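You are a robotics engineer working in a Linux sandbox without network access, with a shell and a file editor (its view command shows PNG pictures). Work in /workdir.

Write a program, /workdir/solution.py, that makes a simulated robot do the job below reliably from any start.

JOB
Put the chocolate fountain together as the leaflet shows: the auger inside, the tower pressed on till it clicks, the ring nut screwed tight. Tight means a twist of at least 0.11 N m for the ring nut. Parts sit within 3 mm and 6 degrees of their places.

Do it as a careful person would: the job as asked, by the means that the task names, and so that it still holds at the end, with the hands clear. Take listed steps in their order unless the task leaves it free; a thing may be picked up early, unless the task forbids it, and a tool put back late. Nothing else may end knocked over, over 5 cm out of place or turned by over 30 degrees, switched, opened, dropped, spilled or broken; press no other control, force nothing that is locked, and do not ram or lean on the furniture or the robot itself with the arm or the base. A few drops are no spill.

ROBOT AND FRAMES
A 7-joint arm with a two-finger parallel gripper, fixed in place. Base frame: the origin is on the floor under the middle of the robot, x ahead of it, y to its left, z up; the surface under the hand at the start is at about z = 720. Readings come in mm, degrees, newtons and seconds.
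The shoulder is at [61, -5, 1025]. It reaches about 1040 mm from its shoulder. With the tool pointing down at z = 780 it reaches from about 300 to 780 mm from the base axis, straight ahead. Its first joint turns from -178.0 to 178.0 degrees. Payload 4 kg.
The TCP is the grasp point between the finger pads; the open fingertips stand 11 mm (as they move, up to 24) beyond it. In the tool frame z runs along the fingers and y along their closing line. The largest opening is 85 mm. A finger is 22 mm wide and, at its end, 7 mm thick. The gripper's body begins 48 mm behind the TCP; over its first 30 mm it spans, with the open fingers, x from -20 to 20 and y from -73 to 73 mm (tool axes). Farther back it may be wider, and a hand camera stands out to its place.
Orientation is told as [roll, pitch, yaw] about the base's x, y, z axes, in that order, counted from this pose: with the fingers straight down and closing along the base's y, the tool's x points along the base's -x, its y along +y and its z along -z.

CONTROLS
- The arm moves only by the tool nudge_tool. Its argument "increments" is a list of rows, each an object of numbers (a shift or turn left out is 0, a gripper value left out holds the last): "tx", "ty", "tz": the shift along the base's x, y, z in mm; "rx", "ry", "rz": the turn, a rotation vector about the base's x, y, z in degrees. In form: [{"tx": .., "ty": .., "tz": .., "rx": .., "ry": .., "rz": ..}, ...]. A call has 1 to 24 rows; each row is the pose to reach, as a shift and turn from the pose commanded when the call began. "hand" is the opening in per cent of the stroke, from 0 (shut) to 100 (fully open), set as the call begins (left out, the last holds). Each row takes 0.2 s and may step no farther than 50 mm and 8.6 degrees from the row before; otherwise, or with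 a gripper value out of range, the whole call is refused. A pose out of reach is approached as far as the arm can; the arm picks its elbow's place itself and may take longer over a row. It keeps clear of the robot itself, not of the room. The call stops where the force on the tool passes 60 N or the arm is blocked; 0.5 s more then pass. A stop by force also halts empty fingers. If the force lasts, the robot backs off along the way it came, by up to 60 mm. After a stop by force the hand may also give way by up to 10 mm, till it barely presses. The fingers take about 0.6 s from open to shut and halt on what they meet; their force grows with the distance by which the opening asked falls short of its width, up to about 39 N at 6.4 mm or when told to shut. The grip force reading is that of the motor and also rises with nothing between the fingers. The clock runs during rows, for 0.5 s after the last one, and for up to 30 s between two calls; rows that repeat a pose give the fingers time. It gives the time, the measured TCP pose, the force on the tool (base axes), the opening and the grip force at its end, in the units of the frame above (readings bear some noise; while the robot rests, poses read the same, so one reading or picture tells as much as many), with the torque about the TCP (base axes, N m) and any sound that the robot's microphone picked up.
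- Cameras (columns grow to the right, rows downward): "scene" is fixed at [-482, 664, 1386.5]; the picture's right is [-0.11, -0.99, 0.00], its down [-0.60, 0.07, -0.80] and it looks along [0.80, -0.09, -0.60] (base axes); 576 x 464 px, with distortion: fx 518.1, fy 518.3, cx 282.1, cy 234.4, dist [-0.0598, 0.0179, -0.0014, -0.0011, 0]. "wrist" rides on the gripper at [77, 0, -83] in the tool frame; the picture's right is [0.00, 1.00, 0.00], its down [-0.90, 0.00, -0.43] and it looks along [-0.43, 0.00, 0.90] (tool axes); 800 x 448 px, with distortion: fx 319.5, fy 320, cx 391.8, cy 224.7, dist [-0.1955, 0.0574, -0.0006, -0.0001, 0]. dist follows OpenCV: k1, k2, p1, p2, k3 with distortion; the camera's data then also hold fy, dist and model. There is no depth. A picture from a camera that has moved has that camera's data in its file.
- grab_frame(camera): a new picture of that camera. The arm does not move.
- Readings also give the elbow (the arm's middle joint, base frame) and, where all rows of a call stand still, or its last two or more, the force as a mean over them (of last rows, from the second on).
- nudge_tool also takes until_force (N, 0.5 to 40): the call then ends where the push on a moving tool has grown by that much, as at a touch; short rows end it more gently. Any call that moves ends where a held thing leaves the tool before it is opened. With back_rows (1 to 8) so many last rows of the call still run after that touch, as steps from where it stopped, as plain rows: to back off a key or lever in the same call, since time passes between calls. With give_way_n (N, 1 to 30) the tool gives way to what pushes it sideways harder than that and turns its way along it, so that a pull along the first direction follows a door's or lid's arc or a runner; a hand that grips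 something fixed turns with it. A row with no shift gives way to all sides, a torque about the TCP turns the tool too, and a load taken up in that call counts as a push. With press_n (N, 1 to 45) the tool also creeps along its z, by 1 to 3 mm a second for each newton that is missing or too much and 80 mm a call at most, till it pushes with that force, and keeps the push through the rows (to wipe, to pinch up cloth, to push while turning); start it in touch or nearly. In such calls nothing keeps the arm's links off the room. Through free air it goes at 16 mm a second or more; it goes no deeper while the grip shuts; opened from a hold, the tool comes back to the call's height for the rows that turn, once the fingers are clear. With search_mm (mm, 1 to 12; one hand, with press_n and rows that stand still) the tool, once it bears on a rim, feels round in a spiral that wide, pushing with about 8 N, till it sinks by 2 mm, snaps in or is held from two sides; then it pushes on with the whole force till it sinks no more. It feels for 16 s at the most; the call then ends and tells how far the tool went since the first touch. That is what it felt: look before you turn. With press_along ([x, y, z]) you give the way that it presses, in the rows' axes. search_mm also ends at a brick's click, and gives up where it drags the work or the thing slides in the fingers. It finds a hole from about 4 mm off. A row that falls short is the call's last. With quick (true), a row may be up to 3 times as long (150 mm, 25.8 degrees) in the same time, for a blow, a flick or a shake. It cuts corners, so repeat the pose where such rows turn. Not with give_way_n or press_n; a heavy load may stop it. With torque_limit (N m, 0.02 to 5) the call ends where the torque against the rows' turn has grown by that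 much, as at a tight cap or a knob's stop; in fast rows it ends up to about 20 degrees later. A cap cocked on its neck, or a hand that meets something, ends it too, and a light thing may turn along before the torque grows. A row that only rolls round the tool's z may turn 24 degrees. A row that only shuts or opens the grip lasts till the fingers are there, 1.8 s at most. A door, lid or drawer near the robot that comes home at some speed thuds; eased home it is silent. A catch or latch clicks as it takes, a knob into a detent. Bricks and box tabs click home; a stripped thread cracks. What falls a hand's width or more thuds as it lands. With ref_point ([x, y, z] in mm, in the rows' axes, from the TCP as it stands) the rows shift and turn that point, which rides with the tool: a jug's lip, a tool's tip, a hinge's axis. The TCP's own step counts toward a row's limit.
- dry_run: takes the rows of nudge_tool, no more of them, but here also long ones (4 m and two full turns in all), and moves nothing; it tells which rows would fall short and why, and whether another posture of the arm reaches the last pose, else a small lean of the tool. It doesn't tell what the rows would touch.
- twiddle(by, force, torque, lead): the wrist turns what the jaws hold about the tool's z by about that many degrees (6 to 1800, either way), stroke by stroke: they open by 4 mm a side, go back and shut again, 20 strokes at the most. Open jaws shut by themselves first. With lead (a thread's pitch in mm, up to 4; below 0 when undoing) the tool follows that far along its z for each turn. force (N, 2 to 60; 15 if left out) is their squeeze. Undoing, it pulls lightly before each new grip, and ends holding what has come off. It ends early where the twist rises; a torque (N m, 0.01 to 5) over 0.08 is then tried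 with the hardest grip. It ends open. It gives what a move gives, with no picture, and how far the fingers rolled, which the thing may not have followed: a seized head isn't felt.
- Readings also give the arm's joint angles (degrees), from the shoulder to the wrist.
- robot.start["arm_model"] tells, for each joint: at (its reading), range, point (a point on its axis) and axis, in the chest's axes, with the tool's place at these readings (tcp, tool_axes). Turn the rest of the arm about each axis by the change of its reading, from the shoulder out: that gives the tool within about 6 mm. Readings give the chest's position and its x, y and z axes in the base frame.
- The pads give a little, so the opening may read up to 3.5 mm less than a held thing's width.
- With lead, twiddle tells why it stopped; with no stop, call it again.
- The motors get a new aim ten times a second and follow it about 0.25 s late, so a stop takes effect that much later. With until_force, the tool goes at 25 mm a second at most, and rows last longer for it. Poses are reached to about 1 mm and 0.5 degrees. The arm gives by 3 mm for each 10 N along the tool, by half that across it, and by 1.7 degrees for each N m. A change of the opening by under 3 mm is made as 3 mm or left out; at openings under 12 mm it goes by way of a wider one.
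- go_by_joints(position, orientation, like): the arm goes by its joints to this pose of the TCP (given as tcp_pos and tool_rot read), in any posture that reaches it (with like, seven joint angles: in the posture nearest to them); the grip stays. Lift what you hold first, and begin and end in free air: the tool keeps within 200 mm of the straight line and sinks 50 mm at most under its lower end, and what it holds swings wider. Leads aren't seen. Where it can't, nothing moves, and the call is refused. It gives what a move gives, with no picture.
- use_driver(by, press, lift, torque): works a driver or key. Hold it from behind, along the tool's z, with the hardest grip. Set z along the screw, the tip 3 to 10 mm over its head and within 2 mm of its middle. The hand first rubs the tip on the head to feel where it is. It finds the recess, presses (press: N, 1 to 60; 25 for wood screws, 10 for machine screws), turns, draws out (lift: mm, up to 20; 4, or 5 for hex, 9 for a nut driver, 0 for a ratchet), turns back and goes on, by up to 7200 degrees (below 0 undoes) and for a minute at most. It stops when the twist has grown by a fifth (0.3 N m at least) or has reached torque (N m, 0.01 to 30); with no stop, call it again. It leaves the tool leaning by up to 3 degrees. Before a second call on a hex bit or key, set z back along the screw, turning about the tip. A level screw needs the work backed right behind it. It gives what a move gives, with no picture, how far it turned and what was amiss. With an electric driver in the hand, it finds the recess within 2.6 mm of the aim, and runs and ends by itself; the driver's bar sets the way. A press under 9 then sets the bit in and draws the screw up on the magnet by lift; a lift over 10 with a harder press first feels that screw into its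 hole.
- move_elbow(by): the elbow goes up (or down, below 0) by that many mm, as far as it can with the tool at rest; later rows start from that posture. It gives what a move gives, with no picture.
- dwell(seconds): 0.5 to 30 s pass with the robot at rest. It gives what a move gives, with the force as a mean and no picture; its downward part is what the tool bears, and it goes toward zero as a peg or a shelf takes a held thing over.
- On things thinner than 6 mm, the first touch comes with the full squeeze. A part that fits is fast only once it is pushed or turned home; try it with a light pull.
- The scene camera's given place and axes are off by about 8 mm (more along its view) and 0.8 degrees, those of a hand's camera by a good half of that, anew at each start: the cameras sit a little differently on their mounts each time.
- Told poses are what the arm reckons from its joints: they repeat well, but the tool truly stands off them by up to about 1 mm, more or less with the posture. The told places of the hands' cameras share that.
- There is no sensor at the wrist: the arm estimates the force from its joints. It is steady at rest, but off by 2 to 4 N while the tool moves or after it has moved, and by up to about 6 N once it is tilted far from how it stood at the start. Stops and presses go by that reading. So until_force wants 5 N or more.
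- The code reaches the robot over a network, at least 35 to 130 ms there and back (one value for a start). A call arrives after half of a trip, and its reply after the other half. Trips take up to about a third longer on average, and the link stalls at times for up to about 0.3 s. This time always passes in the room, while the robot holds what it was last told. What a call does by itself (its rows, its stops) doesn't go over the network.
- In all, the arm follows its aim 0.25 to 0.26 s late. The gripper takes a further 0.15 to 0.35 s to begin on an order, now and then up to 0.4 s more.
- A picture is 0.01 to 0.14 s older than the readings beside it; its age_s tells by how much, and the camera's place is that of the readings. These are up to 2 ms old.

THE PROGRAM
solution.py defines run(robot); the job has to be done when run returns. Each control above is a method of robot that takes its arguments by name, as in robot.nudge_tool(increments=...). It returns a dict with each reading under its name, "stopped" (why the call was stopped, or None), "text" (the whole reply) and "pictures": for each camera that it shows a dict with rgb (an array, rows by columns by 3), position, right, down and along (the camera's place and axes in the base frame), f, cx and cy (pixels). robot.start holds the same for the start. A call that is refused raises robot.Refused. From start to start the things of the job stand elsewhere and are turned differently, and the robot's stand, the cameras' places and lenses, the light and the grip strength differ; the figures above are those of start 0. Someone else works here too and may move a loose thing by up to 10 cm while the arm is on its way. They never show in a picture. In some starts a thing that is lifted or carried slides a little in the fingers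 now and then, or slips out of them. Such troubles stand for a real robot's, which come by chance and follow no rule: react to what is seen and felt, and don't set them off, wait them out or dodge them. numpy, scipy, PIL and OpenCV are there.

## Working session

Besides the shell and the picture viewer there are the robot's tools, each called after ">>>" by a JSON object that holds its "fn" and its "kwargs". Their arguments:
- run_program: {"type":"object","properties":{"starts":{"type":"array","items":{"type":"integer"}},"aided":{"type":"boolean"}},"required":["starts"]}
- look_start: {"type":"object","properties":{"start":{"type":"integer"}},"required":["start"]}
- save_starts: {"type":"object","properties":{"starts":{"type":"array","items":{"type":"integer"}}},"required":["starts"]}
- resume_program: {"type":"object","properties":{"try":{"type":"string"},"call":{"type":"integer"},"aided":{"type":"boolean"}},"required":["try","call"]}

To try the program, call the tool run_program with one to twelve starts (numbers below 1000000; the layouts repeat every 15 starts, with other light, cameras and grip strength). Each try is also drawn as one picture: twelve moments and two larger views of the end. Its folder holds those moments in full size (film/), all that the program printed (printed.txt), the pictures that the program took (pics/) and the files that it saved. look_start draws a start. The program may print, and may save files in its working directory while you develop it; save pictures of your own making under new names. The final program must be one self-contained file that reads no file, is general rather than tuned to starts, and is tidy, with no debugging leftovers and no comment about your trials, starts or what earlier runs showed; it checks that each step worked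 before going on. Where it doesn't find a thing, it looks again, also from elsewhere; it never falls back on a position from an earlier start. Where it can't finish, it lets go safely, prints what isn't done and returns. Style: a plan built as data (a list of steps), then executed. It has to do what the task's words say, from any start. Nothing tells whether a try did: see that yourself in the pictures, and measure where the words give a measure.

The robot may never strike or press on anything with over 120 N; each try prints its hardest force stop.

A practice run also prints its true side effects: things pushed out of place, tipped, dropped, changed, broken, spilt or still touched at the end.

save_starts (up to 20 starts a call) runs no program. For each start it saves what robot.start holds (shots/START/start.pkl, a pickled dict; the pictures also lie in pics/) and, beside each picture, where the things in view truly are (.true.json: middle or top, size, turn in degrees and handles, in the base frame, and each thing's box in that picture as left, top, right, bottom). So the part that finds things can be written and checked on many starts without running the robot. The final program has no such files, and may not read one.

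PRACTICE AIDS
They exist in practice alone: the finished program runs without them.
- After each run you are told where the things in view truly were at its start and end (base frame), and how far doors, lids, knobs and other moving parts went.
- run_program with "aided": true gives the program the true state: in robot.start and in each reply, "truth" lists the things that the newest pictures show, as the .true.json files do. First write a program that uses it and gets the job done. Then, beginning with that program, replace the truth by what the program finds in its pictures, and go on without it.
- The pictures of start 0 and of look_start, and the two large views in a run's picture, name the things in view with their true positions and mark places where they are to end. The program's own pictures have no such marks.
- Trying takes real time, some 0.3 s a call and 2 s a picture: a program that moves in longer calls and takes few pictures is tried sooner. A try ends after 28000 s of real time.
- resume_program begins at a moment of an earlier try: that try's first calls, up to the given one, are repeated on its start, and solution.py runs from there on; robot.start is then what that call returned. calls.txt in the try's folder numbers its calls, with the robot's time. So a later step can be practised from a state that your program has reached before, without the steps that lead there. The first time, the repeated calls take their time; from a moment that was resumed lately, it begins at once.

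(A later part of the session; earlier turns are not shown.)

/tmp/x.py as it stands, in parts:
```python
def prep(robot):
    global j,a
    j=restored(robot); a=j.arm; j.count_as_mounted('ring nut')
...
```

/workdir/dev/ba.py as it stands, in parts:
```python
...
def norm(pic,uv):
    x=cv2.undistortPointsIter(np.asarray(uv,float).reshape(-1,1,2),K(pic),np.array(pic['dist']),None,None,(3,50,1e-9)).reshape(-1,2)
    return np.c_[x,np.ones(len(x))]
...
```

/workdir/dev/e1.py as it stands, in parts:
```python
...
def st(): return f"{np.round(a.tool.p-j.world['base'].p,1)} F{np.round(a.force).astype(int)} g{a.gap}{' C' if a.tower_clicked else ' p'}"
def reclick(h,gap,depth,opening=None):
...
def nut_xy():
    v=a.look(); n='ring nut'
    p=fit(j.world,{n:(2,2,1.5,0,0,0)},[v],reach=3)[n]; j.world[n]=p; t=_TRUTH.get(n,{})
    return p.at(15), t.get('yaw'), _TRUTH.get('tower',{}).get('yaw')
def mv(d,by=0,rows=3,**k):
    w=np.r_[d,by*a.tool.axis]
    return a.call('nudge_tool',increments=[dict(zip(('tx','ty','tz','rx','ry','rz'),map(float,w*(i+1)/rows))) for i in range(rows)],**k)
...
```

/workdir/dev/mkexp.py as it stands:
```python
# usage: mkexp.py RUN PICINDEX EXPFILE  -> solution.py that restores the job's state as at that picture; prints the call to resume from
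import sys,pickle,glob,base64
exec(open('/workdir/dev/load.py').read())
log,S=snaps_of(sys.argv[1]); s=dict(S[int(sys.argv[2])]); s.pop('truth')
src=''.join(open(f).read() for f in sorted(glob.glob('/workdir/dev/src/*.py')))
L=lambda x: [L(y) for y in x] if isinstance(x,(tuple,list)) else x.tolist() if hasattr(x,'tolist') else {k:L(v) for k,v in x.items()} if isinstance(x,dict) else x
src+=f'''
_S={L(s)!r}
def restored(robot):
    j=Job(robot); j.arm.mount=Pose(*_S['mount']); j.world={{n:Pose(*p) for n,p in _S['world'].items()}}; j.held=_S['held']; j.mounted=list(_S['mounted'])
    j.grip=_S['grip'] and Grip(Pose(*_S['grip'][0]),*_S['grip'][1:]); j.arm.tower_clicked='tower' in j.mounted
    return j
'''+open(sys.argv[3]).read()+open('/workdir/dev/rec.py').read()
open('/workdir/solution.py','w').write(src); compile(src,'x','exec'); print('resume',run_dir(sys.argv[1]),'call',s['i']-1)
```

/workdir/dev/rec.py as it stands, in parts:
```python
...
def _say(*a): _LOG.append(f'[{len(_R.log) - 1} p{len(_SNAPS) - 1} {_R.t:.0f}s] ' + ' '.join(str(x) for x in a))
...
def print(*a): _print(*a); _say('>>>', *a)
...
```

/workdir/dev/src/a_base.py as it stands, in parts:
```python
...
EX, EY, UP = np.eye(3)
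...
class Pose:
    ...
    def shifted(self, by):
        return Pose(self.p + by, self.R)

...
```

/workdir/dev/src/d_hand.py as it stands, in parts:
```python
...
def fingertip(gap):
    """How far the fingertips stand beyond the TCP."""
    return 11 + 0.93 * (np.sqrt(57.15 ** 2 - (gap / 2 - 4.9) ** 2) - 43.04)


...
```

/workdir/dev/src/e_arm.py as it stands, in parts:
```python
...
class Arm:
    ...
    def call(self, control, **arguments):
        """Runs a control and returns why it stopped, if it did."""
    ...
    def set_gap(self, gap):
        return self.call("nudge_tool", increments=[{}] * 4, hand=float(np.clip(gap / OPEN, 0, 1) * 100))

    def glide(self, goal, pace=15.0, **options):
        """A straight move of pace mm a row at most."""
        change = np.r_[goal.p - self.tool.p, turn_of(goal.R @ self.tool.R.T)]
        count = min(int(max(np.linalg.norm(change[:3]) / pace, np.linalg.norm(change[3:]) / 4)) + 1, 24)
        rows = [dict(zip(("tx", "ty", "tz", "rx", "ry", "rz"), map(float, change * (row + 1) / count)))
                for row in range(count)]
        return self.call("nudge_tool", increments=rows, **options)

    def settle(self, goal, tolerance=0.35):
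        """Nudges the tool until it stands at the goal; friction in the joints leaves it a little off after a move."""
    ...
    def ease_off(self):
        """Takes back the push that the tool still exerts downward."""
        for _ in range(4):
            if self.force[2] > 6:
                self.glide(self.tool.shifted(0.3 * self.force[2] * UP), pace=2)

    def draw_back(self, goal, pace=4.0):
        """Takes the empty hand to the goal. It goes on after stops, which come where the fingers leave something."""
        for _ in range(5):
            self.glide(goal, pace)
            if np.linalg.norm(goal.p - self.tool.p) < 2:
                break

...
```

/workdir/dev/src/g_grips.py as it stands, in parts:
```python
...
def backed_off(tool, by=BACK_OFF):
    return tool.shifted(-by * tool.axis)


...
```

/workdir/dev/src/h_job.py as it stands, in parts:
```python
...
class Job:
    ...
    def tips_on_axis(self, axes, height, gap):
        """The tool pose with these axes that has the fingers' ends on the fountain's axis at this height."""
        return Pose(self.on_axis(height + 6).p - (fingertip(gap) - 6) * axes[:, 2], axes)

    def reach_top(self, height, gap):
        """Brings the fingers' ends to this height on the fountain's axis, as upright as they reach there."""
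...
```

>>> {"fn": "resume_program", "kwargs": {"try": "027_start35", "call": 347, "aided": true}}

```text
start 35: the program ran to its end; ended at 639 s after 53 calls; force stops 0; side effects: none; picture: runs/034_start35/film.png
truly, at the start (base frame, mm): crown middle [436.0, 473.0, 731.0], turned -171.0 degrees; fountain bowl middle [621.0, 379.0, 745.0], turned -13.0 degrees; auger middle [620.0, 20.0, 787.0], turned -90.0 degrees; large tier middle [408.0, -83.0, 739.0], turned -85.0 degrees; medium tier middle [445.0, 290.0, 739.0], turned -90.0 degrees; small tier middle [436.0, 97.0, 739.0], turned -21.0 degrees; fountain tower middle [556.0, -118.0, 748.0], turned 9.0 degrees; ring nut middle [590.0, -30.0, 737.0], turned 169.0 degrees; fountain base middle [575.0, 170.0, 763.0], turned -90.0 degrees; chocolate fountain kit board middle [530.0, 170.0, 730.0], turned -90.0 degrees
truly, at the end (base frame, mm): crown middle [575.0, 170.0, 912.0], turned 155.0 degrees; fountain bowl middle [575.0, 170.0, 797.0], turned -56.0 degrees; auger middle [575.0, 170.0, 847.0], turned -70.0 degrees; large tier middle [575.0, 170.0, 834.0], turned -29.0 degrees; medium tier middle [574.0, 170.0, 860.0], turned 27.0 degrees; small tier middle [575.0, 171.0, 886.0], turned 116.0 degrees; fountain tower middle [574.0, 170.0, 854.0], turned 120.0 degrees; ring nut middle [574.0, 170.0, 925.0], turned 134.0 degrees; fountain base middle [575.0, 170.0, 763.0], turned -90.0 degrees; chocolate fountain kit board middle [530.0, 170.0, 730.0], turned -90.0 degrees; chocolate fountain leaflet middle [871.0, 163.0, 853.0], turned -95.0 degrees
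```

```bash
cd /workdir; cat runs/034_start35/log.txt | cut -d']' -f2- | cut -c1-250
```

```text
 n1 [575.4 171.8 932.1] n2 [574.6 171.9 932.2] tcp [575.2 172.2 947.3] d [-0.2 -0.3 -0. ]
 nudge_tool heard pop |  [575.5, 171.7, 947.2] [-1.3, -0.6, -2.4] 39.6 
 nudge_tool heard snap |  [575.2, 171.4, 947.1] [-1.2, -0.6, -2.2] 48.4 
 S [-0.1 -0.7] (39.3, 0.7, True) -> [ 0.5 -0.2] T -0.15 -0.12 None False True nut [-0.8 -0.7 -0.4] (70.0, 120.0)
 S [0.7 0.3] (40.0, 0.9, True) -> [-0.2 -0.4] T -0.2 -0.12 None True True nut [-1.  -0.2 -1.1] (-25.0, 120.0)
 S [-0.2  0.4] (40.0, 0.2, True) -> [-0.5 -0.4] T 0.0 -0.11 None True True nut [-0.9 -0.1 -1.4] (-82.0, 120.0)
 S [ 0.5 -0.7] (39.6, 0.5, True) -> [-0.3 -0.8] T 0.0 0.04 None True True nut [-0.9 -0.4 -2.1] (161.0, 120.0)
 nudge_tool heard None | stopped in row 6: the torque grew by the amount asked [575.9, 171.8, 944.1] [-0.1, 0.4, -1.3] 39.6 
 S [-0.1 -0.4] (40.0, 0.4, True) -> [ 0.9 -0.1] T -0.21 -0.12 stopped in row 6: the torque grew by the True True nut [-0.8 -0.1 -2.5] (134.0, 120.0)
 CPU 4 s
```

```bash
cd /workdir; export OMP_NUM_THREADS=1 OPENBLAS_NUM_THREADS=1; cat dev/e0.py dev/e1.py > /tmp/x.py; cat >> /tmp/x.py <<'E'
def run(robot):
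    prep(robot)
    np.set_printoptions(precision=1)
    tool=j.reach_top(198,48).shifted(np.array([-.4,-.2,0]))
    for by,f in [(20,2)]*6+[(40,2)]*8+[(40,6)]*4+[(60,2)]*8:
        a.settle(tool,0.4); p=a.tool.p; t=_R.t
        s=a.call('twiddle',by=by,force=f,torque=0.2,lead=2) or ''; r=_R.log[-1][2]; dp=a.tool.p-p; ok=a.tower_clicked
        if a.gap<48: a.set_gap(52)
        n=nut_xy()
        _say('S',by,f,'dp',dp,'n',r['strokes'],r['fingers rolled'],'%.0fs'%(r['time']-t),ok,a.tower_clicked,'nut',n[0]-tool.p,n[1:],s[:30])
        if 'torque' in s: break
        if not a.tower_clicked:
            a.draw_back(backed_off(a.tool,30)); reclick(197,46,11,54); j.reach_top(198,48)
E
python3 dev/mkexp.py 027_start35 58 /tmp/x.py
```

```text
resume /workdir/runs/027_start35 call 347
```

>>> {"fn": "resume_program", "kwargs": {"try": "027_start35", "call": 347, "aided": true}}

```text
start 35: the program ran to its end; ended at 1648 s after 704 calls; force stops 0; side effects: none; picture: runs/035_start35/film.png
truly, at the start (base frame, mm): crown middle [436.0, 473.0, 731.0], turned -171.0 degrees; fountain bowl middle [621.0, 379.0, 745.0], turned -13.0 degrees; auger middle [620.0, 20.0, 787.0], turned -90.0 degrees; large tier middle [408.0, -83.0, 739.0], turned -85.0 degrees; medium tier middle [445.0, 290.0, 739.0], turned -90.0 degrees; small tier middle [436.0, 97.0, 739.0], turned -21.0 degrees; fountain tower middle [556.0, -118.0, 748.0], turned 9.0 degrees; ring nut middle [590.0, -30.0, 737.0], turned 169.0 degrees; fountain base middle [575.0, 170.0, 763.0], turned -90.0 degrees; chocolate fountain kit board middle [530.0, 170.0, 730.0], turned -90.0 degrees
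truly, at the end (base frame, mm): crown middle [577.0, 171.0, 912.0], turned 108.0 degrees; fountain bowl middle [576.0, 172.0, 797.0], turned -56.0 degrees; auger middle [576.0, 171.0, 847.0], turned -70.0 degrees; large tier middle [575.0, 172.0, 834.0], turned -72.0 degrees; medium tier middle [576.0, 172.0, 860.0], turned -14.0 degrees; small tier middle [576.0, 172.0, 886.0], turned 74.0 degrees; fountain tower middle [576.0, 171.0, 854.0], turned 78.0 degrees; ring nut middle [576.0, 171.0, 922.0], turned -166.0 degrees; fountain base middle [576.0, 171.0, 763.0], turned -90.0 degrees; chocolate fountain kit board middle [530.0, 170.0, 730.0], turned -90.0 degrees; chocolate fountain leaflet middle [871.0, 163.0, 853.0], turned -95.0 degrees
```

```bash
cd /workdir; grep " S \| RE \|>>>" runs/035_start35/log.txt | cut -d']' -f2- | sed 's/  */ /g;s/ RE .*=>/ RE/' | cut -c1-250
```

```text
 S 20 2 dp [0.2 0. 0.5] n 1 20.0 5s True True nut [ -0.4 -0.6 -14.6] (169.0, 123.0) 
 S 20 2 dp [ 0.1 -0.3 -0.8] n 1 20.0 6s True True nut [ -0.5 -0.6 -14.7] (149.0, 123.0) 
 S 20 2 dp [ 0.6 -0.7 0. ] n 1 20.0 6s True True nut [ -0.7 -0.5 -14.8] (129.0, 123.0) 
 S 20 2 dp [ 0.1 -0.2 0.2] n 1 20.0 6s False False nut [ -0.4 -0.5 -14.8] (109.0, 120.0) 
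 RE True
 S 20 2 dp [ 0.4 -0.2 -0.1] n 1 20.0 5s False False nut [ -0.9 -0.2 -14.9] (89.0, 120.0) 
 RE True
 S 20 2 dp [ 0.6 -1.1 0.5] n 1 20.0 5s False False nut [ -0.7 -0.3 -15.1] (69.0, 119.0) 
 RE True
 S 40 2 dp [ 0. -0.4 -0.3] n 1 40.0 6s False False nut [ -0.5 -0.6 -15.3] (29.0, 116.0) 
 RE True
 S 40 2 dp [-0.4 -0.3 0.2] n 1 40.0 6s False False nut [ -0.7 -0.7 -15.6] (-11.0, 114.0) 
 RE True
 S 40 2 dp [0.1 0.4 0.1] n 1 40.0 6s False False nut [ -0.4 -0.5 -15.8] (-51.0, 113.0) 
 RE True
 S 40 2 dp [ 0.1 -0.6 0.5] n 1 40.0 6s False False nut [ -0.1 -0.3 -16. ] (-90.0, 111.0) 
 RE True
 S 40 2 dp [ 0.3 -0.5 1.3] n 1 40.0 6s False False nut [ -0.2 -0.2 -16.5] (-130.0, 110.0) 
 RE True
 S 40 2 dp [-0.1 -0.2 0. ] n 1 40.0 6s False False nut [ -0.2 -0.1 -16.5] (-170.0, 108.0) 
 RE True
 S 40 2 dp [0.5 0.1 0.2] n 1 40.0 6s True True nut [ 0.8 -0. -16.3] (151.0, 108.0) 
 S 40 2 dp [ 0.4 0.2 -0.3] n 1 40.0 6s False False nut [ -0.2 -0.1 -16.8] (111.0, 108.0) 
 RE True
 S 40 6 dp [ 1.2 -0.1 0.5] n 1 40.0 6s False False nut [ 0. -0.1 -17. ] (71.0, 108.0) 
 RE True
 S 40 6 dp [ 0.8 -0.4 -0.2] n 1 40.0 6s False False nut [ 0.3 0.5 -17.2] (31.0, 105.0) 
 RE True
 S 40 6 dp [ 1. -0.1 0.3] n 1 40.0 6s False False nut [ 0.8 0.6 -17.6] (-8.0, 94.0) 
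 RE True
 S 40 6 dp [-0.2 0.5 -0.2] n 1 40.0 6s False False nut [ 0.2 0.3 -17.6] (-49.0, 93.0) 
 RE True
 S 60 2 dp [-0.1 -0.3 -0.2] n 1 60.0 6s False False nut [ 0.1 0.3 -17.6] (-109.0, 92.0) 
 RE True
 S 60 2 dp [ 0.5 -0.3 0.1] n 1 60.0 6s False False nut [ 0.3 0.5 -18.1] (-169.0, 91.0) 
 RE True
 S 60 2 dp [ 0.4 -0.5 0.1] n 1 60.0 7s False False nut [ -0.1 0.3 -18.5] (132.0, 91.0) 
 RE True
 S 60 2 dp [ 0.1 -0.2 -0.3] n 1 60.0 6s False False nut [ 0.3 0.4 -18.9] (72.0, 89.0) 
 RE True
 S 60 2 dp [ 0.4 -0.4 -0.1] n 1 60.0 7s False False nut [ 0.1 0.6 -19.3] (12.0, 87.0) 
 RE True
 S 60 2 dp [ 0.5 -0.1 -0.3] n 1 60.0 6s False False nut [ -0. 0.6 -19.4] (-47.0, 87.0) 
 RE True
 S 60 2 dp [ 0.2 0.3 -0.1] n 1 60.0 6s False False nut [ 0.2 0.5 -20. ] (-107.0, 86.0) 
 RE True
 S 60 2 dp [ 0.4 -0.1 -0.1] n 1 60.0 6s False False nut [ 0.4 0.5 -20.2] (-166.0, 78.0) 
 RE True
```

```bash
cd /workdir; export OMP_NUM_THREADS=1 OPENBLAS_NUM_THREADS=1; python3 - <<'E'
import pickle
log,S=pickle.load(open('runs/035_start35/snaps.pkl','rb'))
k=0
for i,(n,kw,r) in enumerate(log):
    if n=='twiddle' and k in(3,4): print(i,r['text'].replace('\n',' | ')[-330:])
    if n=='twiddle': k+=1
print([ (kw['press_n'],r.get('heard')) for n,kw,r in log if kw.get('press_n') and r.get('heard')], [(i,n,kw.get('hand'),r.get('heard')) for i,(n,kw,r) in enumerate(log) if n!='twiddle' and not kw.get('press_n') and r.get('heard')])
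E
cat >> dev/e1.py <<'E'
def firm(forces,h=197,gap=46,depth=11,opening=54):
    tool=j.reach_top(h,gap); a.settle(tool,0.5); out=[]
    a.glide(tool.shifted(-depth*UP),pace=1.5,until_force=5); out.append(st())
    for f in forces: a.call("nudge_tool", increments=[{}] * 8, press_n=f, press_along=[0, 0, -1]); out.append(st())
    a.ease_off(); a.set_gap(opening)
    a.draw_back(j.tips_on_axis(tool.R,230,a.gap)); _say('RE',' | '.join(out),'=>',a.tower_clicked)
E
cat dev/e0.py dev/e1.py > /tmp/x.py; cat >> /tmp/x.py <<'E'
def run(robot):
    prep(robot)
    np.set_printoptions(precision=1)
    tool=j.reach_top(198,48).shifted(np.array([-.4,-.2,0])); pops=0
    for by,f in [(60,2)]*17:
        a.settle(tool,0.4); p=a.tool.p; t=_R.t
        s=a.call('twiddle',by=by,force=f,torque=0.2,lead=2) or ''; r=_R.log[-1][2]; dp=a.tool.p-p; ok=a.tower_clicked
        if a.gap<48: a.set_gap(52)
        n=nut_xy()
        _say('S dp',dp,r['fingers rolled'],ok,a.tower_clicked,'nut',n[0]-tool.p,n[2],s[:30])
        if 'torque' in s: break
        if not a.tower_clicked:
            a.draw_back(backed_off(a.tool,30)); firm((12,22,32,40)); j.reach_top(198,58); _say('S after',nut_xy()[0]-tool.p)
E
python3 dev/mkexp.py 027_start35 58 /tmp/x.py
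```

```text
29 : [-1.42, 0.56, -1.5] | torque: [-0.1, -0.36, -0.14] | finger_gap: 58.8 | grip_force: 0.0 | joint angles: [19.9, 36.0, 2.7, 74.1, -1.5, 70.0, 26.4] | elbow: [295.0, 79.0, 1365.1] | chest position: [0.1, 0.1, 1024.8] | chest axes: [[1.0, 0.0, 0.0], [0.0, 1.0, 0.0], [0.0, 0.0, 1.0]] | heard: pop | fingers rolled: 20.0 | strokes: 1
59 rce: [0.32, 0.0, -1.78] | torque: [0.09, 0.13, -0.1] | finger_gap: 57.6 | grip_force: 0.0 | joint angles: [21.0, 36.1, 4.8, 74.3, -2.8, 69.7, 27.5] | elbow: [293.9, 83.9, 1364.9] | chest position: [0.1, 0.1, 1024.8] | chest axes: [[1.0, 0.0, 0.0], [0.0, 1.0, 0.0], [0.0, 0.0, 1.0]] | heard: pop | fingers rolled: 20.0 | strokes: 1
[(22, 'snap'), (22, 'snap'), (22, 'snap'), (22, 'snap'), (22, 'snap'), (22, 'snap'), (12, 'snap'), (22, 'snap'), (22, 'snap'), (22, 'snap'), (22, 'snap'), (12, 'snap'), (22, 'snap'), (12, 'snap'), (12, 'snap'), (12, 'snap'), (12, 'snap'), (12, 'snap'), (12, 'snap'), (22, 'snap'), (22, 'snap')] [(548, 'nudge_tool', None, 'snap')]
resume /workdir/runs/027_start35 call 347
```

>>> {"fn": "resume_program", "kwargs": {"try": "027_start35", "call": 347, "aided": true}}

```text
start 35: the program ran to its end; ended at 1403 s after 525 calls; force stops 0; side effects: none; picture: runs/036_start35/film.png
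truly, at the start (base frame, mm): crown middle [436.0, 473.0, 731.0], turned -171.0 degrees; fountain bowl middle [621.0, 379.0, 745.0], turned -13.0 degrees; auger middle [620.0, 20.0, 787.0], turned -90.0 degrees; large tier middle [408.0, -83.0, 739.0], turned -85.0 degrees; medium tier middle [445.0, 290.0, 739.0], turned -90.0 degrees; small tier middle [436.0, 97.0, 739.0], turned -21.0 degrees; fountain tower middle [556.0, -118.0, 748.0], turned 9.0 degrees; ring nut middle [590.0, -30.0, 737.0], turned 169.0 degrees; fountain base middle [575.0, 170.0, 763.0], turned -90.0 degrees; chocolate fountain kit board middle [530.0, 170.0, 730.0], turned -90.0 degrees
truly, at the end (base frame, mm): crown middle [581.0, 173.0, 912.0], turned 132.0 degrees; fountain bowl middle [580.0, 172.0, 797.0], turned -56.0 degrees; auger middle [580.0, 172.0, 847.0], turned -70.0 degrees; large tier middle [579.0, 172.0, 834.0], turned -46.0 degrees; medium tier middle [579.0, 172.0, 860.0], turned 10.0 degrees; small tier middle [580.0, 172.0, 886.0], turned 99.0 degrees; fountain tower middle [580.0, 172.0, 854.0], turned 103.0 degrees; ring nut middle [580.0, 172.0, 922.0], turned -101.0 degrees; fountain base middle [580.0, 172.0, 763.0], turned -90.0 degrees; chocolate fountain kit board middle [532.0, 171.0, 730.0], turned -90.0 degrees; chocolate fountain leaflet middle [871.0, 163.0, 853.0], turned -95.0 degrees
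```

```bash
cd /workdir; grep " S \| RE \|>>>" runs/036_start35/log.txt | cut -d']' -f2- | sed 's/  */ /g;s/ RE .*|/ RE/' | cut -c1-250
```

```text
 S dp [ 1. -0.7 -0.2] 60.0 True True nut [ -0.8 -0.3 -14.6] 122.0 
 S dp [0.1 0.1 0. ] 60.0 True True nut [ -1.1 -0.2 -14.8] 120.0 
 S dp [ 1. -1.2 0. ] 60.0 True True nut [ -1. -0.4 -15.2] 120.0 
 S dp [ 0. -0.1 0. ] 60.0 True True nut [ -0.8 -0.5 -15.5] 119.0 
 S dp [ 0.3 -0.5 -0.1] 60.0 False False nut [ -0.9 -0.6 -16.1] 118.0 
 RE [ 1.5 0.1 212.2] F[-8 -2 39] g45.2 C => True
 S after [ 0.5 -0.2 -15.7]
 S dp [ 0. -0.4 -0.7] 60.0 False False nut [ -0.3 -0.2 -16.3] 117.0 
 RE [ 1.9 0.5 210.5] F[-12 -4 45] g50.4 C => True
 S after [ 0.9 -0.1 -16.3]
 S dp [ 0.7 -0.7 1. ] 60.0 False False nut [ 0.2 -0.1 -16.7] 116.0 
 RE [ 2. 0.5 210.5] F[-10 -4 41] g50.8 C => True
 S after [ 1.3 0.2 -16.3]
 S dp [ 0.1 -0.9 0.2] 60.0 False False nut [ 0.3 -0. -17.1] 115.0 
 RE [ 1. 0.8 210.4] F[-9 -4 42] g50.4 C => True
 S after [ 2. 0.3 -16.7]
 S dp [-0.4 -1. 1.5] 60.0 False False nut [ 0.9 -0. -17.3] 112.0 
 RE [ 1.6 0.9 210.7] F[-10 -3 42] g50.4 C => True
 S after [ 2.2 0.3 -17. ]
 S dp [ 0.5 -0.3 0.5] 60.0 False False nut [ 1.3 0.1 -17.6] 111.0 
 RE [ 1.6 0.7 211.7] F[-10 -4 43] g47.6 C => True
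 S after [ 2.7 0.6 -17.5]
 S dp [ 1.1 -0.7 0.3] 60.0 False False nut [ 1.8 0.3 -18.3] 110.0 
 RE [ 2.2 0.5 211.7] F[-8 -4 43] g45.6 C => True
 S after [ 3. 0.7 -17.7]
 S dp [ 0.4 -1.2 1. ] 60.0 False False nut [ 2. 0.4 -18.4] 109.0 
 RE [ 1.9 1.3 210.4] F[-9 -3 38] g50.4 C => True
 S after [ 3.2 0.7 -18.5]
 S dp [ 0. -0.5 -0.2] 60.0 False False nut [ 2.6 0.6 -18.5] 109.0 
 RE [ 1.5 0.9 210.2] F[-9 -3 42] g50.8 C => True
 S after [ 3.5 0.9 -18.6]
 S dp [ 1.3 -0.4 1. ] 60.0 False False nut [ 3.1 0.6 -18.8] 108.0 
 RE [ 1.3 1.3 210.7] F[-10 -2 41] g50.4 C => True
 S after [ 4.2 1.1 -18.8]
 S dp [ 1. -0.4 0.8] 60.0 False False nut [ 3.3 0.6 -19.1] 106.0 
 RE [ 1.6 1. 211. ] F[-11 -2 44] g49.7 C => True
 S after [ 4.8 1. -19. ]
 S dp [1.3 0.3 0.4] 60.0 False False nut [ 3.6 0.8 -19.6] 104.0 
 RE [ 1.5 0.8 211.2] F[-12 -3 43] g50.1 C => True
 S after [ 5. 1.2 -19.3]
 S dp [0.5 0. 0.7] 60.0 False False nut [ 4.3 0.9 -20. ] 103.0 
 RE [ 0.8 0.9 211.6] F[-12 -5 44] g47.2 C => True
 S after [ 5.2 1.5 -19.8]
```

```bash
cd /workdir; export OMP_NUM_THREADS=1 OPENBLAS_NUM_THREADS=1; cat >> dev/e1.py <<'E'
def calib():
    global C
    r0=a.joints[6]
    mv(Z,r0-100,8); R1=a.tool.R; n1=nut_xy()[0]; mv(Z,180,14); R2=a.tool.R; n2=nut_xy()[0]
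    C=np.r_[np.linalg.solve((R1-R2)[:2,:2],(n1-n2)[:2]),0]; _say('S calib',C)
def nut(): return nut_xy()[0]-a.tool.R@C
def centre(j7):
    mv(Z,a.joints[6]-j7,max(int(abs(a.joints[6]-j7)/15),1)+1); n=nut()
    for k in range(8):
        d=n+(fingertip(40)-5)*UP-a.tool.p
        if np.linalg.norm(d*[1,1,.2])<0.3: break
        mv(d*(1 if k==0 else .5),0,2)
    return n,k
E
cat dev/e0.py dev/e1.py > /tmp/x.py; cat >> /tmp/x.py <<'E'
def run(robot):
    prep(robot)
    np.set_printoptions(precision=1)
    j.reach_top(199,50); calib()
    for k in range(24):
        v=['own','pre','tw','back'][k%4]
        n,tries=centre(-140 if v=='back' else 110); ok0=True; s=''
        if v!='tw': a.set_gap(43); a.set_gap(39.2); ok0=a.tower_clicked
        g=_R.log[-1][2]['grip_force']
        if v=='own': mv(-0.7*UP,120,12)
        elif v=='back': mv(1.8*UP,-300,24)
        else: s=a.call('twiddle',by=100,force=2,torque=0.2,lead=2) or ''
        ok=a.tower_clicked; dp=a.tool.p-n; a.set_gap(50); m=nut()
        _say('S',v,tries,'g',g,'dp',dp[:2],*['pC'[x] for x in (ok0,ok,a.tower_clicked)],'nut moved',m-n,'at',m-j.world['base'].p,s[:20])
        if 'torque' in s: break
        if not a.tower_clicked:
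            a.draw_back(backed_off(a.tool,30)); reclick(197,46,11,54); j.reach_top(199,50)
E
python3 dev/mkexp.py 027_start35 58 /tmp/x.py
```

```text
resume /workdir/runs/027_start35 call 347
```

>>> {"fn": "resume_program", "kwargs": {"try": "027_start35", "call": 347}}

```text
start 35: the program ran to its end; ended at 1621 s after 706 calls; force stops 0; side effects: none; picture: runs/037_start35/film.png
truly, at the start (base frame, mm): crown middle [436.0, 473.0, 731.0], turned -171.0 degrees; fountain bowl middle [621.0, 379.0, 745.0], turned -13.0 degrees; auger middle [620.0, 20.0, 787.0], turned -90.0 degrees; large tier middle [408.0, -83.0, 739.0], turned -85.0 degrees; medium tier middle [445.0, 290.0, 739.0], turned -90.0 degrees; small tier middle [436.0, 97.0, 739.0], turned -21.0 degrees; fountain tower middle [556.0, -118.0, 748.0], turned 9.0 degrees; ring nut middle [590.0, -30.0, 737.0], turned 169.0 degrees; fountain base middle [575.0, 170.0, 763.0], turned -90.0 degrees; chocolate fountain kit board middle [530.0, 170.0, 730.0], turned -90.0 degrees
truly, at the end (base frame, mm): crown middle [577.0, 171.0, 912.0], turned -139.0 degrees; fountain bowl middle [577.0, 171.0, 797.0], turned -56.0 degrees; auger middle [576.0, 171.0, 847.0], turned -70.0 degrees; large tier middle [575.0, 171.0, 834.0], turned 39.0 degrees; medium tier middle [576.0, 171.0, 860.0], turned 96.0 degrees; small tier middle [577.0, 171.0, 886.0], turned -175.0 degrees; fountain tower middle [576.0, 171.0, 854.0], turned -172.0 degrees; ring nut middle [576.0, 171.0, 927.0], turned 148.0 degrees; fountain base middle [576.0, 171.0, 763.0], turned -90.0 degrees; chocolate fountain kit board middle [530.0, 170.0, 730.0], turned -90.0 degrees; chocolate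 fountain leaflet middle [871.0, 163.0, 853.0], turned -95.0 degrees
```

```bash
cd /workdir; grep " S \| RE \|>>>" runs/037_start35/log.txt | cut -d']' -f2- | sed 's/  */ /g;s/ RE .*=>/ RE/' | cut -c1-250
```

```text
 S calib [-0.2 0.3 0. ]
 S own 1 g 0.7 dp [-0.4 -0.5] C C C nut moved [-0.3 0. -0.5] at [ -0.7 -0.2 204.4] 
 S pre 3 g 0.8 dp [ 1.5 -0.6] C C C nut moved [ 0.1 -0.1 -0.2] at [ -0.5 -0.2 204. ] 
 S tw 4 g 0.0 dp [ 0.8 -0.5] C C C nut moved [-0.3 -0.3 -0.8] at [ -1.1 -0.3 202.9] 
 S back 2 g 1.2 dp [-0. 0.2] C p C nut moved [0.4 0.7 1.3] at [ -0.8 0.3 204.6] 
 S own 6 g 0.0 dp [ 0.5 -1. ] C C C nut moved [-0.1 0. -0.5] at [ -0.7 0.3 204.3] 
 S pre 6 g 1.2 dp [0.6 0. ] C p C nut moved [-0.5 -0.2 -0.1] at [ -1.1 0.2 204.2] it has come off its 
 S tw 4 g 0.1 dp [ 0.1 -0.2] C p p nut moved [ 0. -0.5 -0.3] at [ -1. -0.3 203.6] 
 RE True
 S back 2 g 2.0 dp [0.3 0.1] C p p nut moved [0.6 1. 0.9] at [ -0.1 0.8 205. ] 
 RE True
 S own 4 g 0.2 dp [-0.6 -0. ] C p p nut moved [-0. -0.1 -0.5] at [ -0.5 -0.5 203.9] 
 RE True
 S pre 1 g 1.5 dp [ 1.5 -0.8] C C C nut moved [ 0. 0. -0.5] at [ -0.4 -0.5 203.9] 
 S tw 4 g 0.2 dp [ 1.6 -0.7] C C C nut moved [ 0.2 -0.1 0.1] at [ -0.4 -0.7 203.8] 
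 S back 1 g 1.2 dp [ 0.2 -0.8] C p p nut moved [-0.7 0.8 0.9] at [ -1.1 0.2 204.5] 
 RE True
 S own 7 g 1.9 dp [-0.4 1. ] C p p nut moved [ 0.5 -0.3 -0.4] at [ -0.5 -0.3 204. ] 
 RE True
 S pre 2 g 1.2 dp [ 1.8 -1.3] C p p nut moved [-0.3 -0.7 -0.6] at [ -0.8 -0.9 203.7] it has come off its 
 RE True
 S tw 4 g 0.0 dp [ 1.8 -0.8] C C C nut moved [-0.1 -0.3 -0.4] at [ -1. -0.8 203.8] 
 S back 2 g 1.6 dp [ 0.1 -0.5] C p p nut moved [0. 0.4 0.9] at [ -0.6 -0.3 204.6] 
 RE True
 S own 7 g 1.8 dp [-0.1 -0.4] C p p nut moved [ 0. -0.4 -0.5] at [ -0.5 -0.7 204.1] 
 RE True
 S pre 7 g 1.8 dp [ 0.9 -0.6] C p p nut moved [-0.6 -0.2 -1. ] at [ -1.1 -0.5 203.5] it has come off its 
 RE True
 S tw 7 g 0.1 dp [ 0.2 -0.8] C p p nut moved [-0.3 -0.6 -0.6] at [ -0.9 -1. 203.2] 
 RE True
 S back 2 g 1.1 dp [ 0.3 -0.7] C p p nut moved [0.3 0.4 1.2] at [ -0.3 -0.1 205. ] 
 RE True
 S own 1 g 1.0 dp [-0.1 0.3] C p p nut moved [-0.6 -0.3 -0.8] at [ -1.1 -0.5 204.1] 
 RE True
 S pre 7 g 0.1 dp [0.9 0.4] C p p nut moved [-0.4 0.2 -0.4] at [ -1. -0.4 204.1] it has come off its 
 RE True
 S tw 1 g 0.1 dp [-0.1 -0.5] C p p nut moved [-0.6 -0.2 -0.5] at [ -1.1 -0.2 203.9] 
 RE True
 S back 7 g 0.9 dp [-0. 0.1] C p p nut moved [0.3 0.8 0.9] at [ -0.5 0.2 204.9] 
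 RE True
```

```bash
cd /workdir; export OMP_NUM_THREADS=1 OPENBLAS_NUM_THREADS=1; cat dev/e0.py dev/e1.py > /tmp/x.py; cat >> /tmp/x.py <<'E'
def mf(): return np.array(_R.log[-1][2].get('mean force',a.force))
def run(robot):
    prep(robot)
    np.set_printoptions(precision=1)
    j.reach_top(199,50); calib()
    for name,d,st_ in (('up',UP,.5),('+y',EY,.3),('up',UP,.5),('-y',-EY,.3),('+x',EX,.3),('-x',-EX,.3),('down',-UP,1.5)):
        n,tries=centre(0); a.set_gap(43); a.set_gap(38 if d[2]==0 else 36); n0=nut(); p0=a.tool.p; f0=mf(); out=[]
        for k in range(1,15):
            if not a.tower_clicked: break
            mv(d*st_,0,2); m=nut(); out.append('%.1f:%.1f/%.1f/%.0f'%(k*st_,(a.tool.p-p0)@d,(m-n0)@d,(f0-mf())@d))
        ok=a.tower_clicked; a.set_gap(50); m=nut()
        _say('S',name,'grip moved',n0-n,'cmd:tcp/nut/F',' '.join(out),ok,a.tower_clicked,'left',m-n)
        if not a.tower_clicked:
            a.draw_back(backed_off(a.tool,30)); reclick(197,46,11,54); j.reach_top(199,50)
E
python3 dev/mkexp.py 027_start35 58 /tmp/x.py
```

```text
resume /workdir/runs/027_start35 call 347
```

>>> {"fn": "resume_program", "kwargs": {"try": "027_start35", "call": 347}}

```text
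start 35: the program ran to its end; ended at 843 s after 252 calls; force stops 0; side effects: none; picture: runs/038_start35/film.png
truly, at the start (base frame, mm): crown middle [436.0, 473.0, 731.0], turned -171.0 degrees; fountain bowl middle [621.0, 379.0, 745.0], turned -13.0 degrees; auger middle [620.0, 20.0, 787.0], turned -90.0 degrees; large tier middle [408.0, -83.0, 739.0], turned -85.0 degrees; medium tier middle [445.0, 290.0, 739.0], turned -90.0 degrees; small tier middle [436.0, 97.0, 739.0], turned -21.0 degrees; fountain tower middle [556.0, -118.0, 748.0], turned 9.0 degrees; ring nut middle [590.0, -30.0, 737.0], turned 169.0 degrees; fountain base middle [575.0, 170.0, 763.0], turned -90.0 degrees; chocolate fountain kit board middle [530.0, 170.0, 730.0], turned -90.0 degrees
truly, at the end (base frame, mm): crown middle [576.0, 170.0, 912.0], turned 157.0 degrees; fountain bowl middle [576.0, 170.0, 797.0], turned -56.0 degrees; auger middle [575.0, 170.0, 847.0], turned -70.0 degrees; large tier middle [575.0, 171.0, 834.0], turned -26.0 degrees; medium tier middle [575.0, 170.0, 860.0], turned 30.0 degrees; small tier middle [576.0, 171.0, 886.0], turned 119.0 degrees; fountain tower middle [575.0, 170.0, 854.0], turned 123.0 degrees; ring nut middle [575.0, 170.0, 927.0], turned -175.0 degrees; fountain base middle [575.0, 170.0, 763.0], turned -90.0 degrees; chocolate fountain kit board middle [530.0, 170.0, 730.0], turned -90.0 degrees; chocolate fountain leaflet middle [871.0, 163.0, 853.0], turned -95.0 degrees
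```

```bash
cd /workdir; grep " S \| RE \|>>>" runs/038_start35/log.txt | cut -d']' -f2- | sed 's/  */ /g;s/ RE .*=>/ RE/' | cut -c1-400
```

```text
 S calib [-0.2 0.2 0. ]
 S up grip moved [ 0.4 0.5 -0.2] cmd:tcp/nut/F False True left [ 0.1 0.4 -0.4]
 S +y grip moved [-0.6 0.4 0. ] cmd:tcp/nut/F False True left [-0.6 0.1 -0.1]
 S up grip moved [0.1 0.3 0. ] cmd:tcp/nut/F 0.5:0.0/-0.1/0 1.0:0.0/-0.0/0 1.5:1.5/1.1/1 2.0:1.1/0.9/1 2.5:2.2/1.8/1 3.0:2.2/1.9/1 3.5:2.9/2.8/1 4.0:2.9/2.7/1 4.5:3.9/3.7/1 5.0:3.9/3.9/0 5.5:4.7/4.7/1 6.0:4.8/4.7/1 6.5:6.0/5.6/1 7.0:7.0/6.5/1 True True left [0.2 0.6 6.2]
 S -y grip moved [ 0.9 0.4 -0.5] cmd:tcp/nut/F False True left [ 1.1 -0.1 -0.6]
 S +x grip moved [-0.1 0.4 0.1] cmd:tcp/nut/F False False left [-0.2 0.2 -0.3]
 RE True
 S -x grip moved [0.5 0.3 0.5] cmd:tcp/nut/F False False left [-0.4 -0.3 -1.7]
 RE True
 S down grip moved [-0.8 0.6 -0.6] cmd:tcp/nut/F False False left [ 0.1 -0.1 -0.6]
 RE True
```

```bash
cd /workdir; export OMP_NUM_THREADS=1 OPENBLAS_NUM_THREADS=1; cat dev/e0.py dev/e1.py > /tmp/x.py; cat >> /tmp/x.py <<'E'
def mf(): return np.array(_R.log[-1][2].get('mean force',a.force))
def run(robot):
    prep(robot)
    np.set_printoptions(precision=1)
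    j.reach_top(199,50); calib()
    n,tries=centre(110); a.set_gap(43); a.set_gap(39.2); mv(-1.2*UP,200,20); _say('S turned',a.tower_clicked); a.set_gap(50)
    for name,j7 in (('side',0),('side',90),('up',0),('down',0),('side',0),('side',-90)):
        if not a.tower_clicked:
            a.draw_back(backed_off(a.tool,30)); reclick(197,46,11,54); j.reach_top(199,50)
        n,tries=centre(j7); a.set_gap(44)
        if name=='side': d=a.tool.R[:,1]*[1,1,0]; st_=.35; mv(d*1.0,0,2)
        else: d=UP*(1 if name=='up' else -1); st_=.7; a.set_gap(38.8)
        n0=nut(); p0=a.tool.p; f0=mf(); out=[]
        for k in range(1,14):
            if not a.tower_clicked: break
            mv(d*st_,0,2); m=nut(); out.append('%.1f:%.1f/%.1f/%.0f/%.1f'%(k*st_,(a.tool.p-p0)@d,(m-n0)@d,(f0-mf())@d,a.gap))
        ok=a.tower_clicked; a.set_gap(54); m=nut()
        _say('S',name,d,'cmd:tcp/nut/F/gap',' '.join(out),ok,a.tower_clicked,'left',m-n)
E
python3 dev/mkexp.py 027_start35 58 /tmp/x.py
```

```text
resume /workdir/runs/027_start35 call 347
```

>>> {"fn": "resume_program", "kwargs": {"try": "027_start35", "call": 347}}

```text
start 35: the program ran to its end; ended at 882 s after 315 calls; force stops 0; side effects: none; picture: runs/039_start35/film.png
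truly, at the start (base frame, mm): crown middle [436.0, 473.0, 731.0], turned -171.0 degrees; fountain bowl middle [621.0, 379.0, 745.0], turned -13.0 degrees; auger middle [620.0, 20.0, 787.0], turned -90.0 degrees; large tier middle [408.0, -83.0, 739.0], turned -85.0 degrees; medium tier middle [445.0, 290.0, 739.0], turned -90.0 degrees; small tier middle [436.0, 97.0, 739.0], turned -21.0 degrees; fountain tower middle [556.0, -118.0, 748.0], turned 9.0 degrees; ring nut middle [590.0, -30.0, 737.0], turned 169.0 degrees; fountain base middle [575.0, 170.0, 763.0], turned -90.0 degrees; chocolate fountain kit board middle [530.0, 170.0, 730.0], turned -90.0 degrees
truly, at the end (base frame, mm): crown middle [576.0, 170.0, 912.0], turned 156.0 degrees; fountain bowl middle [576.0, 170.0, 797.0], turned -56.0 degrees; auger middle [575.0, 170.0, 847.0], turned -70.0 degrees; large tier middle [575.0, 170.0, 833.0], turned -27.0 degrees; medium tier middle [575.0, 170.0, 859.0], turned 28.0 degrees; small tier middle [576.0, 171.0, 885.0], turned 118.0 degrees; fountain tower middle [575.0, 170.0, 854.0], turned 122.0 degrees; ring nut middle [575.0, 170.0, 926.0], turned -3.0 degrees; fountain base middle [575.0, 170.0, 763.0], turned -90.0 degrees; chocolate fountain kit board middle [530.0, 170.0, 730.0], turned -90.0 degrees; chocolate fountain leaflet middle [871.0, 163.0, 853.0], turned -95.0 degrees
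```

```bash
cd /workdir; grep " S \| RE \|>>>" runs/039_start35/log.txt | cut -d']' -f2- | sed 's/  */ /g;s/ RE .*=>/ RE/' | cut -c1-500
```

```text
 S calib [-0.2 0.4 0. ]
 S turned False
 S side [ 0.3 -1. 0. ] cmd:tcp/nut/F/gap 0.3:0.0/0.0/0/44.5 0.7:0.6/0.2/-0/44.5 1.0:0.6/0.1/-0/44.5 1.4:0.6/0.2/-0/44.5 1.8:1.4/0.1/-0/44.5 2.1:2.0/0.0/0/44.5 2.4:2.0/0.1/0/44.5 2.8:2.0/0.0/0/44.5 3.1:2.6/0.1/0/44.5 3.5:2.6/0.1/0/44.5 3.8:3.0/0.3/1/44.9 4.2:3.0/0.3/2/44.9 4.5:3.3/0.3/3/44.9 True True left [ 0.1 -0.3 -0.1]
 S side [ 0.8 0.6 -0. ] cmd:tcp/nut/F/gap 0.3:0.9/-0.0/1/43.9 0.7:0.9/-0.1/1/43.9 1.0:1.8/-0.1/1/43.9 1.4:1.8/-0.1/1/43.9 1.8:2.0/-0.3/1/43.9 2.1:2.6/0.1/3/44.5 2.4:2.5/0.2/3/44.5 2.8:2.5/0.2/3/44.5 3.1:3.8/1.5/1/43.9 False True left [-0. 0.1 0.2]
 S up [0. 0. 1.] cmd:tcp/nut/F/gap 0.7:0.3/-0.0/1/39.6 1.4:0.3/-0.1/1/39.6 2.1:1.8/-0.1/2/39.6 False True left [-0.6 0.7 -0.3]
 S down [-0. -0. -1.] cmd:tcp/nut/F/gap False False left [ 0.2 0. -0.1]
 RE True
 S side [ 0.3 -1. 0. ] cmd:tcp/nut/F/gap 0.3:0.0/-0.1/-0/44.5 0.7:0.0/-0.0/-0/44.5 1.0:0.0/-0.0/-0/44.5 1.4:1.4/0.1/0/44.5 1.8:1.4/0.1/0/44.5 2.1:1.4/0.1/0/44.5 2.4:1.4/0.1/-0/44.5 2.8:1.4/0.1/-0/44.5 3.1:2.4/0.4/1/44.5 3.5:2.4/0.4/1/44.5 3.8:2.4/0.4/1/44.5 4.2:2.8/0.5/3/44.9 4.5:2.8/0.5/3/44.9 True False left [ 0.2 -0.2 -0.3]
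 RE True
 S side [-0.9 -0.3 0. ] cmd:tcp/nut/F/gap 0.3:1.4/0.2/0/44.5 0.7:1.4/0.2/0/44.5 1.0:1.4/0.2/0/44.5 1.4:1.4/0.2/0/44.5 1.8:1.4/0.2/1/44.5 2.1:2.2/0.4/3/44.9 2.4:2.2/0.4/3/44.9 2.8:2.3/0.5/3/44.9 3.1:3.5/2.1/1/44.5 False False left [ 0.2 0.3 -0.5]
```

```bash
cd /workdir; export OMP_NUM_THREADS=1 OPENBLAS_NUM_THREADS=1; cat >> dev/e1.py <<'E'
def tw(by,f=2,tq=0.2):
    s=a.call('twiddle',by=by,force=f,torque=tq,lead=2 if by>0 else -2) or ''; r=_R.log[-1][2]; ok=a.tower_clicked
    if a.gap<48: a.set_gap(52)
    n=nut_xy()
    _say('S tw',by,f,'rolled',r['fingers rolled'],r['strokes'],r.get('heard'),'pC'[ok],'pC'[a.tower_clicked],'h %.1f'%(n[0][2]-15-j.world['base'].p[2]),n[1:],s[:90]); return s,n[0][2]-15-j.world['base'].p[2]
def again():
    if not a.tower_clicked:
        a.draw_back(backed_off(a.tool,30)); reclick(197,46,11,54); j.reach_top(199,50)
E
cat dev/e0.py dev/e1.py > /tmp/x.py; cat >> /tmp/x.py <<'E'
def run(robot):
    prep(robot)
    np.set_printoptions(precision=1)
    j.reach_top(199,50); calib()
    for k in range(10):
        centre(80); s,h=tw(300)
        if h<184.6 or 'torque' in s: break
    for k in range(10):
        again(); centre(40); s,h=tw(60,2 if k%2==0 else 12)
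        if 'torque' in s: centre(40); tw(-15,12,0.12); centre(40); tw(-15,20,0.6)
E
python3 dev/mkexp.py 027_start35 58 /tmp/x.py
```

```text
resume /workdir/runs/027_start35 call 347
```

>>> {"fn": "resume_program", "kwargs": {"try": "027_start35", "call": 347, "aided": true}}

```text
start 35: the program ran to its end; ended at 1296 s after 451 calls; force stops 0; side effects: none; picture: runs/040_start35/film.png
truly, at the start (base frame, mm): crown middle [436.0, 473.0, 731.0], turned -171.0 degrees; fountain bowl middle [621.0, 379.0, 745.0], turned -13.0 degrees; auger middle [620.0, 20.0, 787.0], turned -90.0 degrees; large tier middle [408.0, -83.0, 739.0], turned -85.0 degrees; medium tier middle [445.0, 290.0, 739.0], turned -90.0 degrees; small tier middle [436.0, 97.0, 739.0], turned -21.0 degrees; fountain tower middle [556.0, -118.0, 748.0], turned 9.0 degrees; ring nut middle [590.0, -30.0, 737.0], turned 169.0 degrees; fountain base middle [575.0, 170.0, 763.0], turned -90.0 degrees; chocolate fountain kit board middle [530.0, 170.0, 730.0], turned -90.0 degrees
truly, at the end (base frame, mm): crown middle [575.0, 170.0, 912.0], turned 98.0 degrees; fountain bowl middle [576.0, 171.0, 797.0], turned -56.0 degrees; auger middle [575.0, 170.0, 847.0], turned -71.0 degrees; large tier middle [575.0, 170.0, 833.0], turned -81.0 degrees; medium tier middle [575.0, 170.0, 859.0], turned -30.0 degrees; small tier middle [575.0, 170.0, 885.0], turned 59.0 degrees; fountain tower middle [575.0, 170.0, 854.0], turned 63.0 degrees; ring nut middle [575.0, 170.0, 921.0], turned 88.0 degrees; fountain base middle [576.0, 170.0, 763.0], turned -91.0 degrees; chocolate fountain kit board middle [530.0, 170.0, 730.0], turned -90.0 degrees; chocolate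 fountain leaflet middle [871.0, 163.0, 853.0], turned -95.0 degrees
```

```bash
cd /workdir; grep " S \| RE \|>>>" runs/040_start35/log.txt | cut -d']' -f2- | sed 's/  */ /g;s/ RE .*=>/ RE/' | cut -c1-500
```

```text
 S calib [-0.3 0.3 0. ]
 S tw 300 2 rolled 300.0 3 pop p C h 188.7 (-111.0, 94.0) it has come off its thread and is still held
 S tw 300 2 rolled 300.0 3 None C C h 186.8 (-51.0, 75.0) 
 S tw 300 2 rolled 41.0 1 pop p p h 186.6 (-92.0, 74.0) it has come off its thread and is still held
 S tw 300 2 rolled 300.0 3 None p p h 185.0 (-32.0, 48.0) 
 S tw 300 2 rolled 300.0 3 None p p h 183.8 (26.0, 0.0) 
 RE True
 S tw 60 2 rolled 60.0 1 pop p p h 183.6 (-34.0, -59.0) 
 RE True
 S tw 60 12 rolled 2.0 2 None C C h 183.8 (-41.0, -59.0) the twist at the wrist rose to the torque asked for
 S tw -15 12 rolled -15.0 1 pop p p h 183.1 (-26.0, -44.0) 
 S tw -15 20 rolled -15.0 1 None p p h 183.3 (-11.0, -29.0) 
 RE True
 S tw 60 2 rolled 60.0 1 pop p p h 183.5 (-71.0, -89.0) 
 RE True
 S tw 60 12 rolled 60.0 1 pop p p h 183.4 (-131.0, -149.0) 
 RE True
 S tw 60 2 rolled 0.0 2 None C C h 183.6 (-138.0, -150.0) the twist at the wrist rose to the torque asked for
 S tw -15 12 rolled 0.0 2 None C C h 183.5 (-137.0, -150.0) the twist at the wrist rose to the torque asked for
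 S tw -15 20 rolled -15.0 1 None C C h 183.4 (-122.0, -149.0) 
 S tw 60 12 rolled 1.0 2 None C C h 183.8 (-131.0, -149.0) the twist at the wrist rose to the torque asked for
 S tw -15 12 rolled -15.0 1 pop p p h 183.3 (-116.0, -134.0) 
 S tw -15 20 rolled -15.0 1 None p p h 183.2 (-101.0, -119.0) 
 RE True
 S tw 60 2 rolled 60.0 1 pop p p h 183.1 (-162.0, 180.0) 
 RE True
 S tw 60 12 rolled 60.0 1 pop p p h 183.5 (138.0, 119.0) 
 RE True
 S tw 60 2 rolled 1.0 2 None C C h 183.5 (132.0, 119.0) the twist at the wrist rose to the torque asked for
 S tw -15 12 rolled 0.0 2 None C C h 183.6 (133.0, 119.0) the twist at the wrist rose to the torque asked for
 S tw -15 20 rolled -15.0 1 None C C h 183.6 (148.0, 120.0) 
 S tw 60 12 rolled 60.0 1 pop p p h 183.4 (88.0, 63.0) 
```

```bash
cd /workdir; export OMP_NUM_THREADS=1 OPENBLAS_NUM_THREADS=1; cat dev/e0.py dev/e1.py > /tmp/x.py; cat >> /tmp/x.py <<'E'
def run(robot):
    prep(robot)
    np.set_printoptions(precision=1)
    j.reach_top(199,50); calib()
    for k in range(10):
        centre(80); a.set_gap(43); a.set_gap(39.6); s,h=tw(300)
        if h<184.4 or 'torque' in s: break
    for k in range(15):
        again(); centre(40); a.set_gap(43)
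        if k%3: a.set_gap(39.6)
        _say('S ---',a.gap,a.tower_clicked)
        s,h=tw(40,2 if k%3<2 else 8)
        if 'torque' in s: centre(40); a.set_gap(43); a.set_gap(39.6); tw(-15,8,0.6)
E
python3 dev/mkexp.py 027_start35 58 /tmp/x.py
```

```text
resume /workdir/runs/027_start35 call 347
```

>>> {"fn": "resume_program", "kwargs": {"try": "027_start35", "call": 347, "aided": true}}

```text
start 35: the program ran to its end; ended at 1587 s after 658 calls; force stops 0; side effects: none; picture: runs/041_start35/film.png
truly, at the start (base frame, mm): crown middle [436.0, 473.0, 731.0], turned -171.0 degrees; fountain bowl middle [621.0, 379.0, 745.0], turned -13.0 degrees; auger middle [620.0, 20.0, 787.0], turned -90.0 degrees; large tier middle [408.0, -83.0, 739.0], turned -85.0 degrees; medium tier middle [445.0, 290.0, 739.0], turned -90.0 degrees; small tier middle [436.0, 97.0, 739.0], turned -21.0 degrees; fountain tower middle [556.0, -118.0, 748.0], turned 9.0 degrees; ring nut middle [590.0, -30.0, 737.0], turned 169.0 degrees; fountain base middle [575.0, 170.0, 763.0], turned -90.0 degrees; chocolate fountain kit board middle [530.0, 170.0, 730.0], turned -90.0 degrees
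truly, at the end (base frame, mm): crown middle [575.0, 171.0, 912.0], turned 34.0 degrees; fountain bowl middle [576.0, 171.0, 797.0], turned -56.0 degrees; auger middle [575.0, 171.0, 847.0], turned -70.0 degrees; large tier middle [575.0, 172.0, 834.0], turned -149.0 degrees; medium tier middle [575.0, 172.0, 860.0], turned -94.0 degrees; small tier middle [575.0, 171.0, 886.0], turned -5.0 degrees; fountain tower middle [575.0, 171.0, 854.0], turned -2.0 degrees; ring nut middle [575.0, 171.0, 921.0], turned 26.0 degrees; fountain base middle [575.0, 171.0, 763.0], turned -90.0 degrees; chocolate fountain kit board middle [530.0, 170.0, 730.0], turned -90.0 degrees; chocolate fountain leaflet middle [871.0, 163.0, 853.0], turned -95.0 degrees
```

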